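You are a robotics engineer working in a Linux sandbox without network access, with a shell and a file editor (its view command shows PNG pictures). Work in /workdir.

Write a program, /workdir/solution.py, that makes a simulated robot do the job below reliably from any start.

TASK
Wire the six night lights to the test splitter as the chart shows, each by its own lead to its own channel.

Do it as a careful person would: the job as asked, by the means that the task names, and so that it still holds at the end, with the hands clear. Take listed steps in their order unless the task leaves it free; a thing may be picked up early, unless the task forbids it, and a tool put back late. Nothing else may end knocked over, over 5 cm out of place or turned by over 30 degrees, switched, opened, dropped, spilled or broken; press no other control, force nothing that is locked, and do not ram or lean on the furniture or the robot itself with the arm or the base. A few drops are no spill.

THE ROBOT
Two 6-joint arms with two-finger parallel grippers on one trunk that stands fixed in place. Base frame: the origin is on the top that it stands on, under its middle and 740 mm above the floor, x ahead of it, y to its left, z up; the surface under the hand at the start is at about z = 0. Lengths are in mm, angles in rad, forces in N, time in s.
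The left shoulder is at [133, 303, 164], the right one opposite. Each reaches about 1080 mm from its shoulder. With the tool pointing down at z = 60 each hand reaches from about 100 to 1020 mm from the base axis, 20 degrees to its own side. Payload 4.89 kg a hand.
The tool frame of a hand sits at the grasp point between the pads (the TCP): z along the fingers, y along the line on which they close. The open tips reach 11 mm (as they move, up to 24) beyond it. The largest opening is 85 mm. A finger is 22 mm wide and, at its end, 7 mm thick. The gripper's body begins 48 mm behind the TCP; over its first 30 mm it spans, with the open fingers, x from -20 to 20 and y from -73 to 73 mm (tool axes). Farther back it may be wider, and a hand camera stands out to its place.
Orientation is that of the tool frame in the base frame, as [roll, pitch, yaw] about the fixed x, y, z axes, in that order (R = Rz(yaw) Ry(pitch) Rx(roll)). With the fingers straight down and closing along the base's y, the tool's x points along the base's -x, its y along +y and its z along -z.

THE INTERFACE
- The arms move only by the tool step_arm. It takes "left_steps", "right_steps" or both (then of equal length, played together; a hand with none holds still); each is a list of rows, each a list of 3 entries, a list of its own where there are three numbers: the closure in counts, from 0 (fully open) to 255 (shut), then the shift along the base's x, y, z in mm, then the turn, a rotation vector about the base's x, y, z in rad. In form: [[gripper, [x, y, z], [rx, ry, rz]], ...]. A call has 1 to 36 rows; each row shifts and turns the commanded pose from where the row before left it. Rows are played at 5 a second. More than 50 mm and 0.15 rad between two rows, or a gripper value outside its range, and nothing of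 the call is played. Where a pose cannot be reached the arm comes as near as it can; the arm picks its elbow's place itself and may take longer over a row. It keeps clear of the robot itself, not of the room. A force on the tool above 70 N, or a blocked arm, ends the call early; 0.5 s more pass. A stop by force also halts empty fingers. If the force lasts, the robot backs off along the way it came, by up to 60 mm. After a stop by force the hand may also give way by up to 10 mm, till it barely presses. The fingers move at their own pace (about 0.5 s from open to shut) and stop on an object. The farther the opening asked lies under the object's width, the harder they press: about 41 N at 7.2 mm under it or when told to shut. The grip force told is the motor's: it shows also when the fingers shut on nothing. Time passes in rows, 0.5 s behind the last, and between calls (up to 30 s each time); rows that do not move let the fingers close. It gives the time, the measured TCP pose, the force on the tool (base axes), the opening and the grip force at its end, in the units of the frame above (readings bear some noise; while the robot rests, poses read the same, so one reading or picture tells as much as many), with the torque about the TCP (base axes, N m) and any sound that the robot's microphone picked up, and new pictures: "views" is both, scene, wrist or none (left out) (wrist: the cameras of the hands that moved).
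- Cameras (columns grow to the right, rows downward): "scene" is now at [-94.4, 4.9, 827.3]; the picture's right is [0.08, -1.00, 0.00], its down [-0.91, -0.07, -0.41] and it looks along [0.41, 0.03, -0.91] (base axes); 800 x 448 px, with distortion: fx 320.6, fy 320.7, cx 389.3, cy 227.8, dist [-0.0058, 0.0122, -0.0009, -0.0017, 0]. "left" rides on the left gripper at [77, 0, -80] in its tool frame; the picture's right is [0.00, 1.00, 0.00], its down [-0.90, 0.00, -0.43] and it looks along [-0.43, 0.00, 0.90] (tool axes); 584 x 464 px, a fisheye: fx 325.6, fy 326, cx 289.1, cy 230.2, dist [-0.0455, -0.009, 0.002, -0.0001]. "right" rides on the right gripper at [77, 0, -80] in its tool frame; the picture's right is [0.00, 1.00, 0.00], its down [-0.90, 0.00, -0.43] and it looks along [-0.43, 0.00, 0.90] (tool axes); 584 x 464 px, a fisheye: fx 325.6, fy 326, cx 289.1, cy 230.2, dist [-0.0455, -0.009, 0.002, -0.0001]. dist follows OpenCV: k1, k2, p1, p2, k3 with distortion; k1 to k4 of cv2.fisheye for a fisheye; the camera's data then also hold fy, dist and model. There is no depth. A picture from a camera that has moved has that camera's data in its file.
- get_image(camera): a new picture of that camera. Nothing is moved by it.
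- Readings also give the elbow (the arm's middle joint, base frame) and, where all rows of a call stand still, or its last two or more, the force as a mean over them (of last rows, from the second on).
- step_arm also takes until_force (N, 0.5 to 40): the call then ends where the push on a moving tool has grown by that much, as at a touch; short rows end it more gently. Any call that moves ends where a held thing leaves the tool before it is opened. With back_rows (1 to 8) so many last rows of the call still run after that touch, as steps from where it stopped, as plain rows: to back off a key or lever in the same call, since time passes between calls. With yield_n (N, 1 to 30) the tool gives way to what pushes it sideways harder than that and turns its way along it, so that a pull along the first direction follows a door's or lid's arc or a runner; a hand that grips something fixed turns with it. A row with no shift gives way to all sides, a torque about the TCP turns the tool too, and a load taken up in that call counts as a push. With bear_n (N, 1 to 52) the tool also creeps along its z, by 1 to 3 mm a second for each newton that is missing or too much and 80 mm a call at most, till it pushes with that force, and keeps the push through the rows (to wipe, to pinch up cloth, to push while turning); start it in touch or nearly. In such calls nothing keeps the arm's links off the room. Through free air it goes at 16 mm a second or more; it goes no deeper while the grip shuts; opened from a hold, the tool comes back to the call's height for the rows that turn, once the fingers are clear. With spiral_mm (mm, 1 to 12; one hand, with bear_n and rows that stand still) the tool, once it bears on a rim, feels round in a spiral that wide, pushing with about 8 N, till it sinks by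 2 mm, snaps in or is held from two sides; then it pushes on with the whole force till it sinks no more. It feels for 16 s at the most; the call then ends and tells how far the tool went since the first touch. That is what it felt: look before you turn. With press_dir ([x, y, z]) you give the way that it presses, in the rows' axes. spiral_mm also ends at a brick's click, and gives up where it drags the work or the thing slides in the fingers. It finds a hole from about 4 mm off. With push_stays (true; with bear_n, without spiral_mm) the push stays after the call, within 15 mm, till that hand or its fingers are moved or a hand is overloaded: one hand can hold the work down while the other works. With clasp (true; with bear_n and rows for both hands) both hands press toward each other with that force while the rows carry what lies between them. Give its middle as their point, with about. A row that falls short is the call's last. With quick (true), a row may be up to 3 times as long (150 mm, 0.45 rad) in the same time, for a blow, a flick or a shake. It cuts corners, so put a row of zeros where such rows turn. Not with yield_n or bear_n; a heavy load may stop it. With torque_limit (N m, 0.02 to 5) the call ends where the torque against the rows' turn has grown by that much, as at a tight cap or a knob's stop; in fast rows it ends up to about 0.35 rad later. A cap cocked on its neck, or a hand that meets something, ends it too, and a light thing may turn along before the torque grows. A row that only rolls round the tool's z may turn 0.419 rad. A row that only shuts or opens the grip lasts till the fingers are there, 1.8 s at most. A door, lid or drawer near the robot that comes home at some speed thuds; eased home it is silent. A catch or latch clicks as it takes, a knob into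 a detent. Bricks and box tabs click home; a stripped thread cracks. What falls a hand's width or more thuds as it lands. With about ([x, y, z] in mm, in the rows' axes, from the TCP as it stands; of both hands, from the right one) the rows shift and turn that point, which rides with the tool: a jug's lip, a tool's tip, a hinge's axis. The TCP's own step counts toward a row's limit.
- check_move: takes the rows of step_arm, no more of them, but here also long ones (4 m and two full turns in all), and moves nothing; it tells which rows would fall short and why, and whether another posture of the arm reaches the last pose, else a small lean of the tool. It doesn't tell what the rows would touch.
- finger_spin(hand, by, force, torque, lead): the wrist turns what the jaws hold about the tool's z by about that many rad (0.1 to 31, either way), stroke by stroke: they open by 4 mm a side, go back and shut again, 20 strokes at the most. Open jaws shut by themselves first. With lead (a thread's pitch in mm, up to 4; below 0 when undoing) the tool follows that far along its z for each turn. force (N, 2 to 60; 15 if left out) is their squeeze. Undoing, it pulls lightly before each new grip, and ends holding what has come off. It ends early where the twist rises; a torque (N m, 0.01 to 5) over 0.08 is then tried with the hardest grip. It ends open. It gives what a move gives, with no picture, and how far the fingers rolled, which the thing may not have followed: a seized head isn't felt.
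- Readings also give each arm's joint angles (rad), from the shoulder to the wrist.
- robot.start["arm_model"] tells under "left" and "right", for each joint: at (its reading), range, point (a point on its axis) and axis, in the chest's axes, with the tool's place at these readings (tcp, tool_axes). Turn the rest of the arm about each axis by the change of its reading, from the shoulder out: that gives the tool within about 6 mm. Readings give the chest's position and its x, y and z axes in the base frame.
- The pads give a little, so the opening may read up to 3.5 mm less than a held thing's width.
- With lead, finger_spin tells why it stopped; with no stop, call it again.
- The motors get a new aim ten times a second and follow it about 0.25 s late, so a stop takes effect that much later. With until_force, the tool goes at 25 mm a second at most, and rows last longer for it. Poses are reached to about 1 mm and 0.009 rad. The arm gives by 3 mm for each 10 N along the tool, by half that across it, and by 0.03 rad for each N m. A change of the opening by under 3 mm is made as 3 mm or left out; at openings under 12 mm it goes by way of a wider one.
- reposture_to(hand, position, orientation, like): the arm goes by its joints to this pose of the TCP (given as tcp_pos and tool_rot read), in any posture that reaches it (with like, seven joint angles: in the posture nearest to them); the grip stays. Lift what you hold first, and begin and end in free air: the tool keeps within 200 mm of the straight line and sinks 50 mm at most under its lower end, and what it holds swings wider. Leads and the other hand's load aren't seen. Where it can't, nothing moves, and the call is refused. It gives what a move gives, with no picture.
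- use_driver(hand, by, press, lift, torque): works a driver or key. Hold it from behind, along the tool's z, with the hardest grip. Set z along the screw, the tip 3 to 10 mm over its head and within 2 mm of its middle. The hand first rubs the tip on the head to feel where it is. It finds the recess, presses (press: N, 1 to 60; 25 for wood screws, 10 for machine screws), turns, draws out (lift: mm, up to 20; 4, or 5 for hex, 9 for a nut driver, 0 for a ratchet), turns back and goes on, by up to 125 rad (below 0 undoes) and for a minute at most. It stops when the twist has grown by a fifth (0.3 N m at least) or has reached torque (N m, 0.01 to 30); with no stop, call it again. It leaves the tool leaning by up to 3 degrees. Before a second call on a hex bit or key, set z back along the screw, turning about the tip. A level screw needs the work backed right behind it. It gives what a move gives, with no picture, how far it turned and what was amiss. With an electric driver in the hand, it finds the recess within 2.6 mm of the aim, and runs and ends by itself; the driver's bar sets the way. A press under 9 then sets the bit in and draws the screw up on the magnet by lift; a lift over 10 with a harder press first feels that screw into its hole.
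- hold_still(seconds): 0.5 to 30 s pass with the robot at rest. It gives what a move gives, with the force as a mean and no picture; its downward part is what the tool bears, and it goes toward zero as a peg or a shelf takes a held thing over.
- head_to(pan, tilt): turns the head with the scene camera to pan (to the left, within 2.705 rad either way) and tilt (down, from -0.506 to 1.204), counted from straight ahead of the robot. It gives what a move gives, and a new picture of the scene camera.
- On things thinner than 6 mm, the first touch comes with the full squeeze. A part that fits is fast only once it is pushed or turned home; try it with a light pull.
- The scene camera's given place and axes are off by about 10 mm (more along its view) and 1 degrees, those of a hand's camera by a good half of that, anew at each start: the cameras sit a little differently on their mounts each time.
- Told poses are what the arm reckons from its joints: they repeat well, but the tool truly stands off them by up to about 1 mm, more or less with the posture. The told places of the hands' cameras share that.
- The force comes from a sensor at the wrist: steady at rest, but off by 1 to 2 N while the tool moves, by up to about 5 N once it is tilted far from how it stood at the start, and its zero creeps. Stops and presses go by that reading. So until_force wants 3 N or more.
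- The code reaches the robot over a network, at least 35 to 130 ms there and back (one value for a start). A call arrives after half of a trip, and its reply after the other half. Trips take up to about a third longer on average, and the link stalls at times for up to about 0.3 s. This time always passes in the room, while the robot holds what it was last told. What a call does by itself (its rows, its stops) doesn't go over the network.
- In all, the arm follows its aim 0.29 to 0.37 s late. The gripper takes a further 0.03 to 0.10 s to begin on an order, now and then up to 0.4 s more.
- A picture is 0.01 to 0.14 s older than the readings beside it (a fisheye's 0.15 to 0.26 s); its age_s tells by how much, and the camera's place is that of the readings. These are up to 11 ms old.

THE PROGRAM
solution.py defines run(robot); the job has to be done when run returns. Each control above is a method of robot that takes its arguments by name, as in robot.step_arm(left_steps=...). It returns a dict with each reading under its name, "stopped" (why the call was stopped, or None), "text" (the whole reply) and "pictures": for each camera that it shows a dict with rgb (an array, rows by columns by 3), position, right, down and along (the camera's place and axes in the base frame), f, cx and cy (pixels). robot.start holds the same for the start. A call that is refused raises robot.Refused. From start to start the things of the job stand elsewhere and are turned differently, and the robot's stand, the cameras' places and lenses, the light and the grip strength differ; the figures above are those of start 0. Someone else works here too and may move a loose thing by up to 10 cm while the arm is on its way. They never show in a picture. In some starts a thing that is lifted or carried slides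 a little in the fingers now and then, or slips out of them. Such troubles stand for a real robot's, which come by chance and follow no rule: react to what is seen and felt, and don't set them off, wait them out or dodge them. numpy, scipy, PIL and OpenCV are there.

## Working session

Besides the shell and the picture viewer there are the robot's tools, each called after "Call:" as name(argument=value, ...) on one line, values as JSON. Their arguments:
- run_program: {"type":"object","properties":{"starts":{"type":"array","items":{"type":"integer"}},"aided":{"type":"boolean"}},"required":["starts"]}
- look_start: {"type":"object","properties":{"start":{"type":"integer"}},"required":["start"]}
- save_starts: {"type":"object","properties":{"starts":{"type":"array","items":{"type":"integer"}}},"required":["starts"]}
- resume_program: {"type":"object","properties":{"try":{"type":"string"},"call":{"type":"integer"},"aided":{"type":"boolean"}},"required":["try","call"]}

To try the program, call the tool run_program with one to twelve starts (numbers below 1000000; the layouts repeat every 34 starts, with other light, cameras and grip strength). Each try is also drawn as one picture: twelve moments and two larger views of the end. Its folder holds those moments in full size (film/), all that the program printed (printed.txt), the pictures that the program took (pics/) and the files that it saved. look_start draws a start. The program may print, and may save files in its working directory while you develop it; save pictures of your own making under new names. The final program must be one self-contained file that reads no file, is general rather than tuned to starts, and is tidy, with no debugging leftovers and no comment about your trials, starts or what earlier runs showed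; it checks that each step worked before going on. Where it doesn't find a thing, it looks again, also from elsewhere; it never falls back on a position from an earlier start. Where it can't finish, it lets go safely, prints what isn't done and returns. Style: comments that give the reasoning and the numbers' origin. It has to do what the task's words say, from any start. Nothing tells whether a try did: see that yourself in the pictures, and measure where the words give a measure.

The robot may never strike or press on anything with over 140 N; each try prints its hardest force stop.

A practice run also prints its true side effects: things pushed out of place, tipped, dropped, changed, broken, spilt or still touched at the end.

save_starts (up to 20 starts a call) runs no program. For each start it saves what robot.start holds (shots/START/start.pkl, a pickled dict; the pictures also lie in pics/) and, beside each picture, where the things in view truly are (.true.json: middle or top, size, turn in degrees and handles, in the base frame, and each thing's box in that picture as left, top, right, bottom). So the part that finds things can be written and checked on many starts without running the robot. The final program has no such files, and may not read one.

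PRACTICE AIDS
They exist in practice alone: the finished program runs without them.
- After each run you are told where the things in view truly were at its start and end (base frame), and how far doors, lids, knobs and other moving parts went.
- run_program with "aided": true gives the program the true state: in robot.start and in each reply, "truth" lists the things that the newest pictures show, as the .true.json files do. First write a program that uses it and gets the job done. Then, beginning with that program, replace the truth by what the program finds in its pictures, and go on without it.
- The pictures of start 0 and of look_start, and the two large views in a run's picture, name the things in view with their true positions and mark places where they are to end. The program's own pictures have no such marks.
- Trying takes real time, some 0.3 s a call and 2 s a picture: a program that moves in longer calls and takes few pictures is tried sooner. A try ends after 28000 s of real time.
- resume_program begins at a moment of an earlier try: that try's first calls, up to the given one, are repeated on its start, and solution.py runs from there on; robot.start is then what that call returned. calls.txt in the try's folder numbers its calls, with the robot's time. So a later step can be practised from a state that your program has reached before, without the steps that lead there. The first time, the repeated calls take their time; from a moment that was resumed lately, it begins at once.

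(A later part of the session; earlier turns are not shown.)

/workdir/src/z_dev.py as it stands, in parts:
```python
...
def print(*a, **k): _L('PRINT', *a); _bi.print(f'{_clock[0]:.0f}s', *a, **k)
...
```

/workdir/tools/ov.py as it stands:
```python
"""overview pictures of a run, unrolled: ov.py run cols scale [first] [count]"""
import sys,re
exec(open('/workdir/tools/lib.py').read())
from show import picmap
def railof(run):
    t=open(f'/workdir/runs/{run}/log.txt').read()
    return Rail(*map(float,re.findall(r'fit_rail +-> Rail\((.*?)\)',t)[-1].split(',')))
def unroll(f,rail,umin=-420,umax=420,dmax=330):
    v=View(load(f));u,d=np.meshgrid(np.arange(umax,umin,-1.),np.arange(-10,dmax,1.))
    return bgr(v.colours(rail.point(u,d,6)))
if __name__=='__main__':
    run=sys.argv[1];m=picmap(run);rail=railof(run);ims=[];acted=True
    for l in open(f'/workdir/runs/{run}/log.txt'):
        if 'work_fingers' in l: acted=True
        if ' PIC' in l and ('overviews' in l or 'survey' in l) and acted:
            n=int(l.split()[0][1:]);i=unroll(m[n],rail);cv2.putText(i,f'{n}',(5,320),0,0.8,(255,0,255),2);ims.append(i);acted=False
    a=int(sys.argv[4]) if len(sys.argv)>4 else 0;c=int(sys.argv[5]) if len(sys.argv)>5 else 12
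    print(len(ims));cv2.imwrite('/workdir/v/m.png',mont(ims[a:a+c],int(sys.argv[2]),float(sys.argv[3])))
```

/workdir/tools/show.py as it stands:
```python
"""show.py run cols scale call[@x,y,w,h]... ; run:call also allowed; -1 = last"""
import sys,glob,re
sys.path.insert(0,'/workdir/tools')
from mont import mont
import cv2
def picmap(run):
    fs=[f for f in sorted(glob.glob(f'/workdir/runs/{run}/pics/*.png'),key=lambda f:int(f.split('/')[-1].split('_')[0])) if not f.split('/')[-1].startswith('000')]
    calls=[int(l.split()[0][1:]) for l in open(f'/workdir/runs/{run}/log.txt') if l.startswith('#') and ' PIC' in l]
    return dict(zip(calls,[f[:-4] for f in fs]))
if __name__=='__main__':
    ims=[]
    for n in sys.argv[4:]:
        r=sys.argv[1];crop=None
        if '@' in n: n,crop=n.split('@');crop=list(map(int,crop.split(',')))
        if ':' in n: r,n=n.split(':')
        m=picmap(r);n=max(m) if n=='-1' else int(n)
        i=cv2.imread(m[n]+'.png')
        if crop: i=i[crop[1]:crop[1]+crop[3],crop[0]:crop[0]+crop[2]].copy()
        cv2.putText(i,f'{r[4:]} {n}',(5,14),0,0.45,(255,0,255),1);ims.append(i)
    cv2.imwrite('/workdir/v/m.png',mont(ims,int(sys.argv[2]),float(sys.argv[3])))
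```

View /workdir/v/m.png

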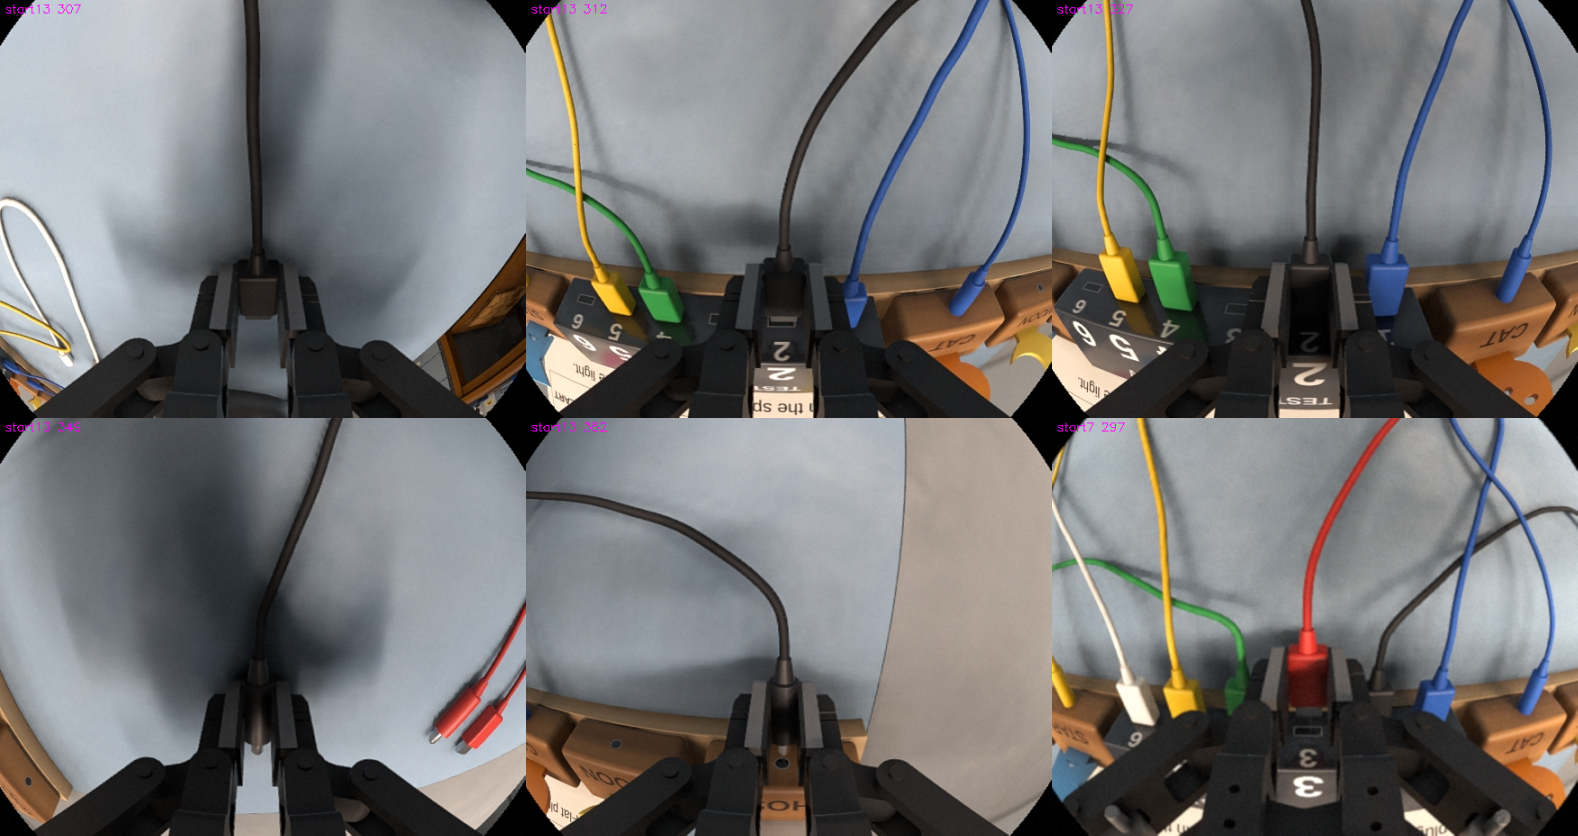

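```bash
cd /workdir && cat > tools/slip.py <<'EOF'
import sys,re,glob,numpy as np
for f in sorted(glob.glob(f'/workdir/runs/{sys.argv[1]}*/log.txt')):
    a=None;out=[]
    for l in open(f):
        m=re.search(r'inhand\[(.*?)\] tilt(\d+)',l)
        if not l.startswith('#'): continue
        if 'work_fingers<take' in l: a=np.array([*map(float,m.group(1).split()),float(m.group(2))]) if m else None
        elif m and a is not None:
            b=np.array([*map(float,m.group(1).split()),float(m.group(2))])
            if np.abs(b-a)[[0,2]].max()>1.6 or abs(b[3]-a[3])>2: out.append(f'{l.split()[0]}{(b-a).round(1)}')
    print(f.split('/')[-2],*out)
EOF
python3 tools/slip.py 013; python3 tools/ov.py 013_start30 3 0.62 0 12; cp v/m.png v/m1.png;  python3 tools/ov.py 013_start5 3 0.62 0 12
```

```text
013_start0 #262[ 0.  -0.5  1.3  4. ]
013_start11 #41[0.  0.1 0.5 8. ]
013_start13 #312[-0.3  1.1  1.1  5. ]
013_start16
013_start2
013_start25
013_start26
013_start30
013_start5
013_start7 #77[ 0.1 -0.3  0.8  5. ]
15
16
```

View /workdir/v/m1.png

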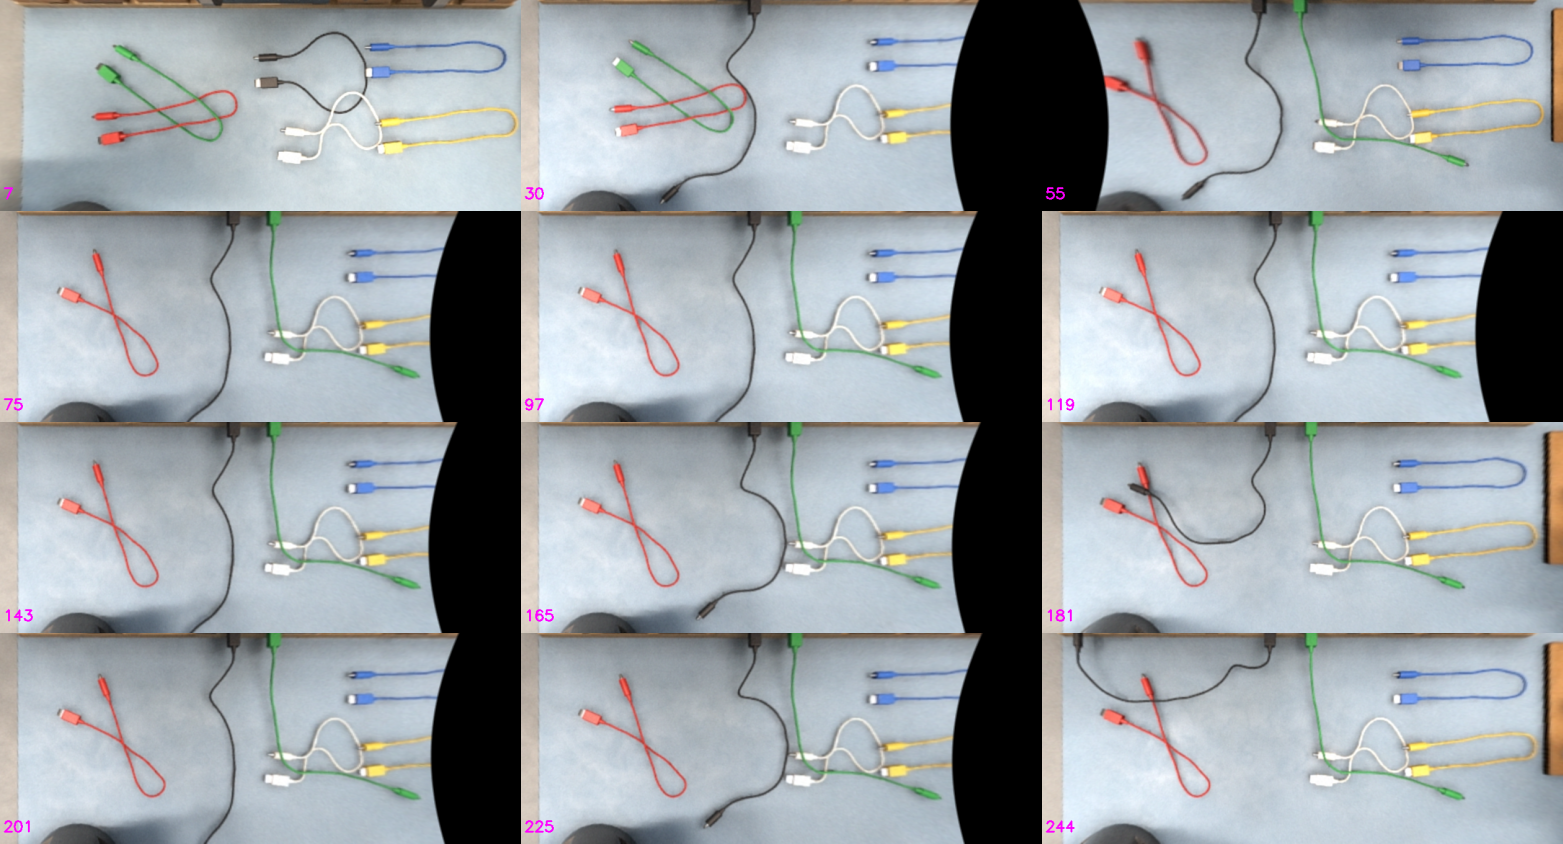

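View /workdir/v/m.png

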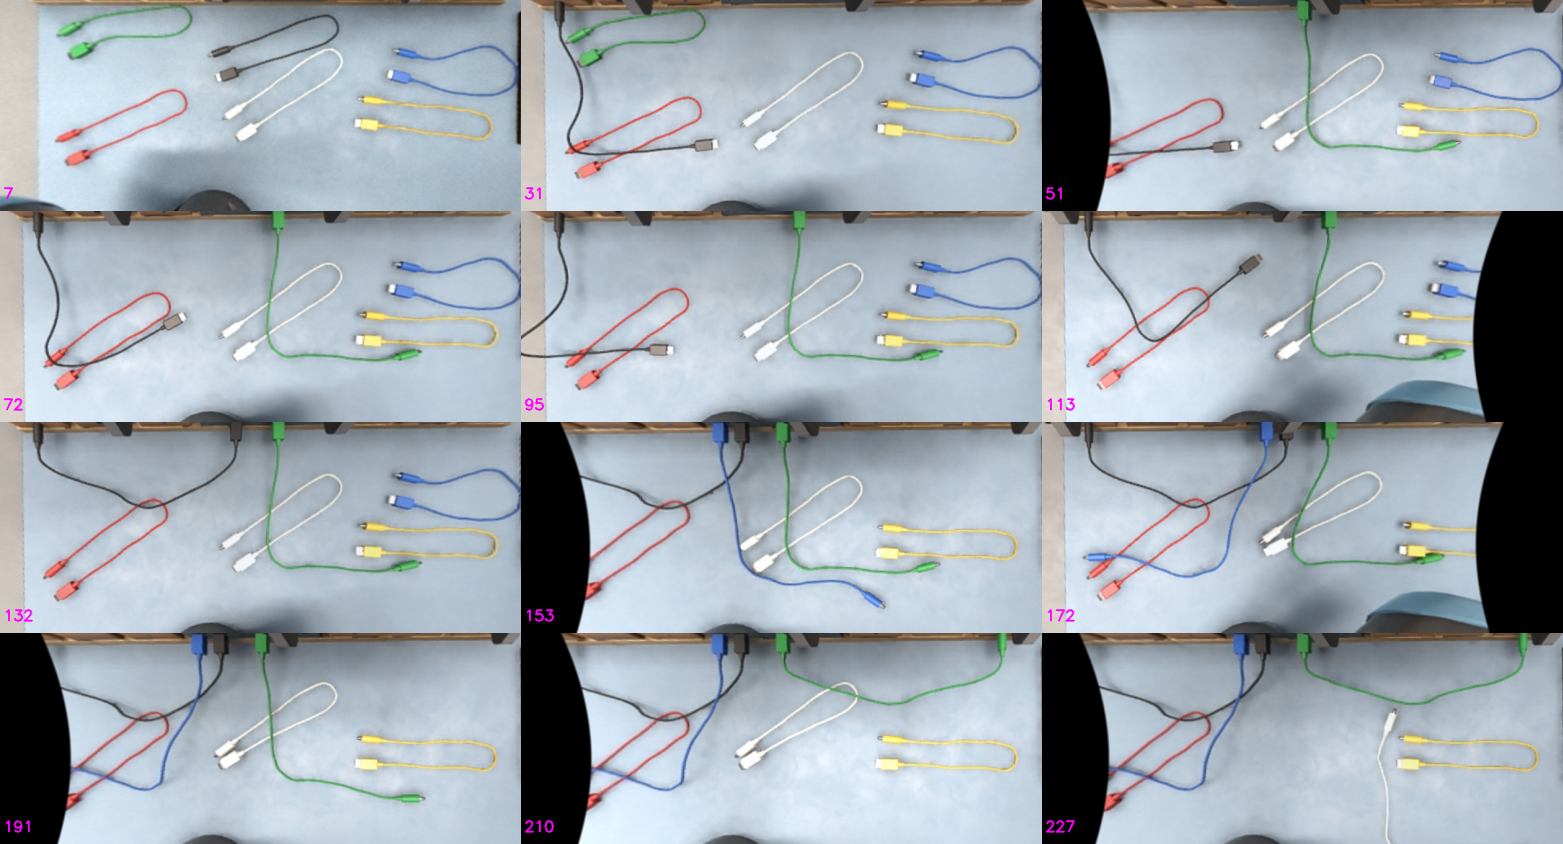

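```bash
cd /workdir && python3 tools/ov.py 013_start7 3 0.62 0 12; cp v/m.png v/m1.png;  python3 tools/ov.py 013_start11 3 0.62 3 12; sed -n '/^#17 /,/^#22 /p' runs/013_start7/log.txt | cut -c1-160
```

```text
12
14
#17 49.6s work_fingers<take l [355.4 577.8  25.6] F[0.1 0.2 0.7] w16.8 PIC
#18 57.0s move l [350.8 -25.5 479.5] F[0.1 0.6 0. ] w17.1
#19 61.9s move l [401.8 298.3  80.2] F[ 0.  -0.1  0.4] w16.8
#20 62.9s move<plug_in l [407.1 314.7  81.1] F[0.2 0.1 0.1] w16.8 tip[-12.03   0.21  28.35] rot[0.1 0.1 0.1]
#21 65.3s feel<plug_in l [407.3 314.6  53.3] F[0.3 0.1 0.6] w16.8 uf8 tip[-11.83   0.08   0.55] rot[0.1 0.1 0. ] PIC
   = find_socket 3 [ 0.37 -0.92] 0.86
#22 66.7s feel<plug_in l [414.6 313.5  52.1] F[0.4 0.1 0.4] w16.8 uf6 tip[-4.82 -0.41 -0.55] rot[-0.3 -0.1 -0.4]
```

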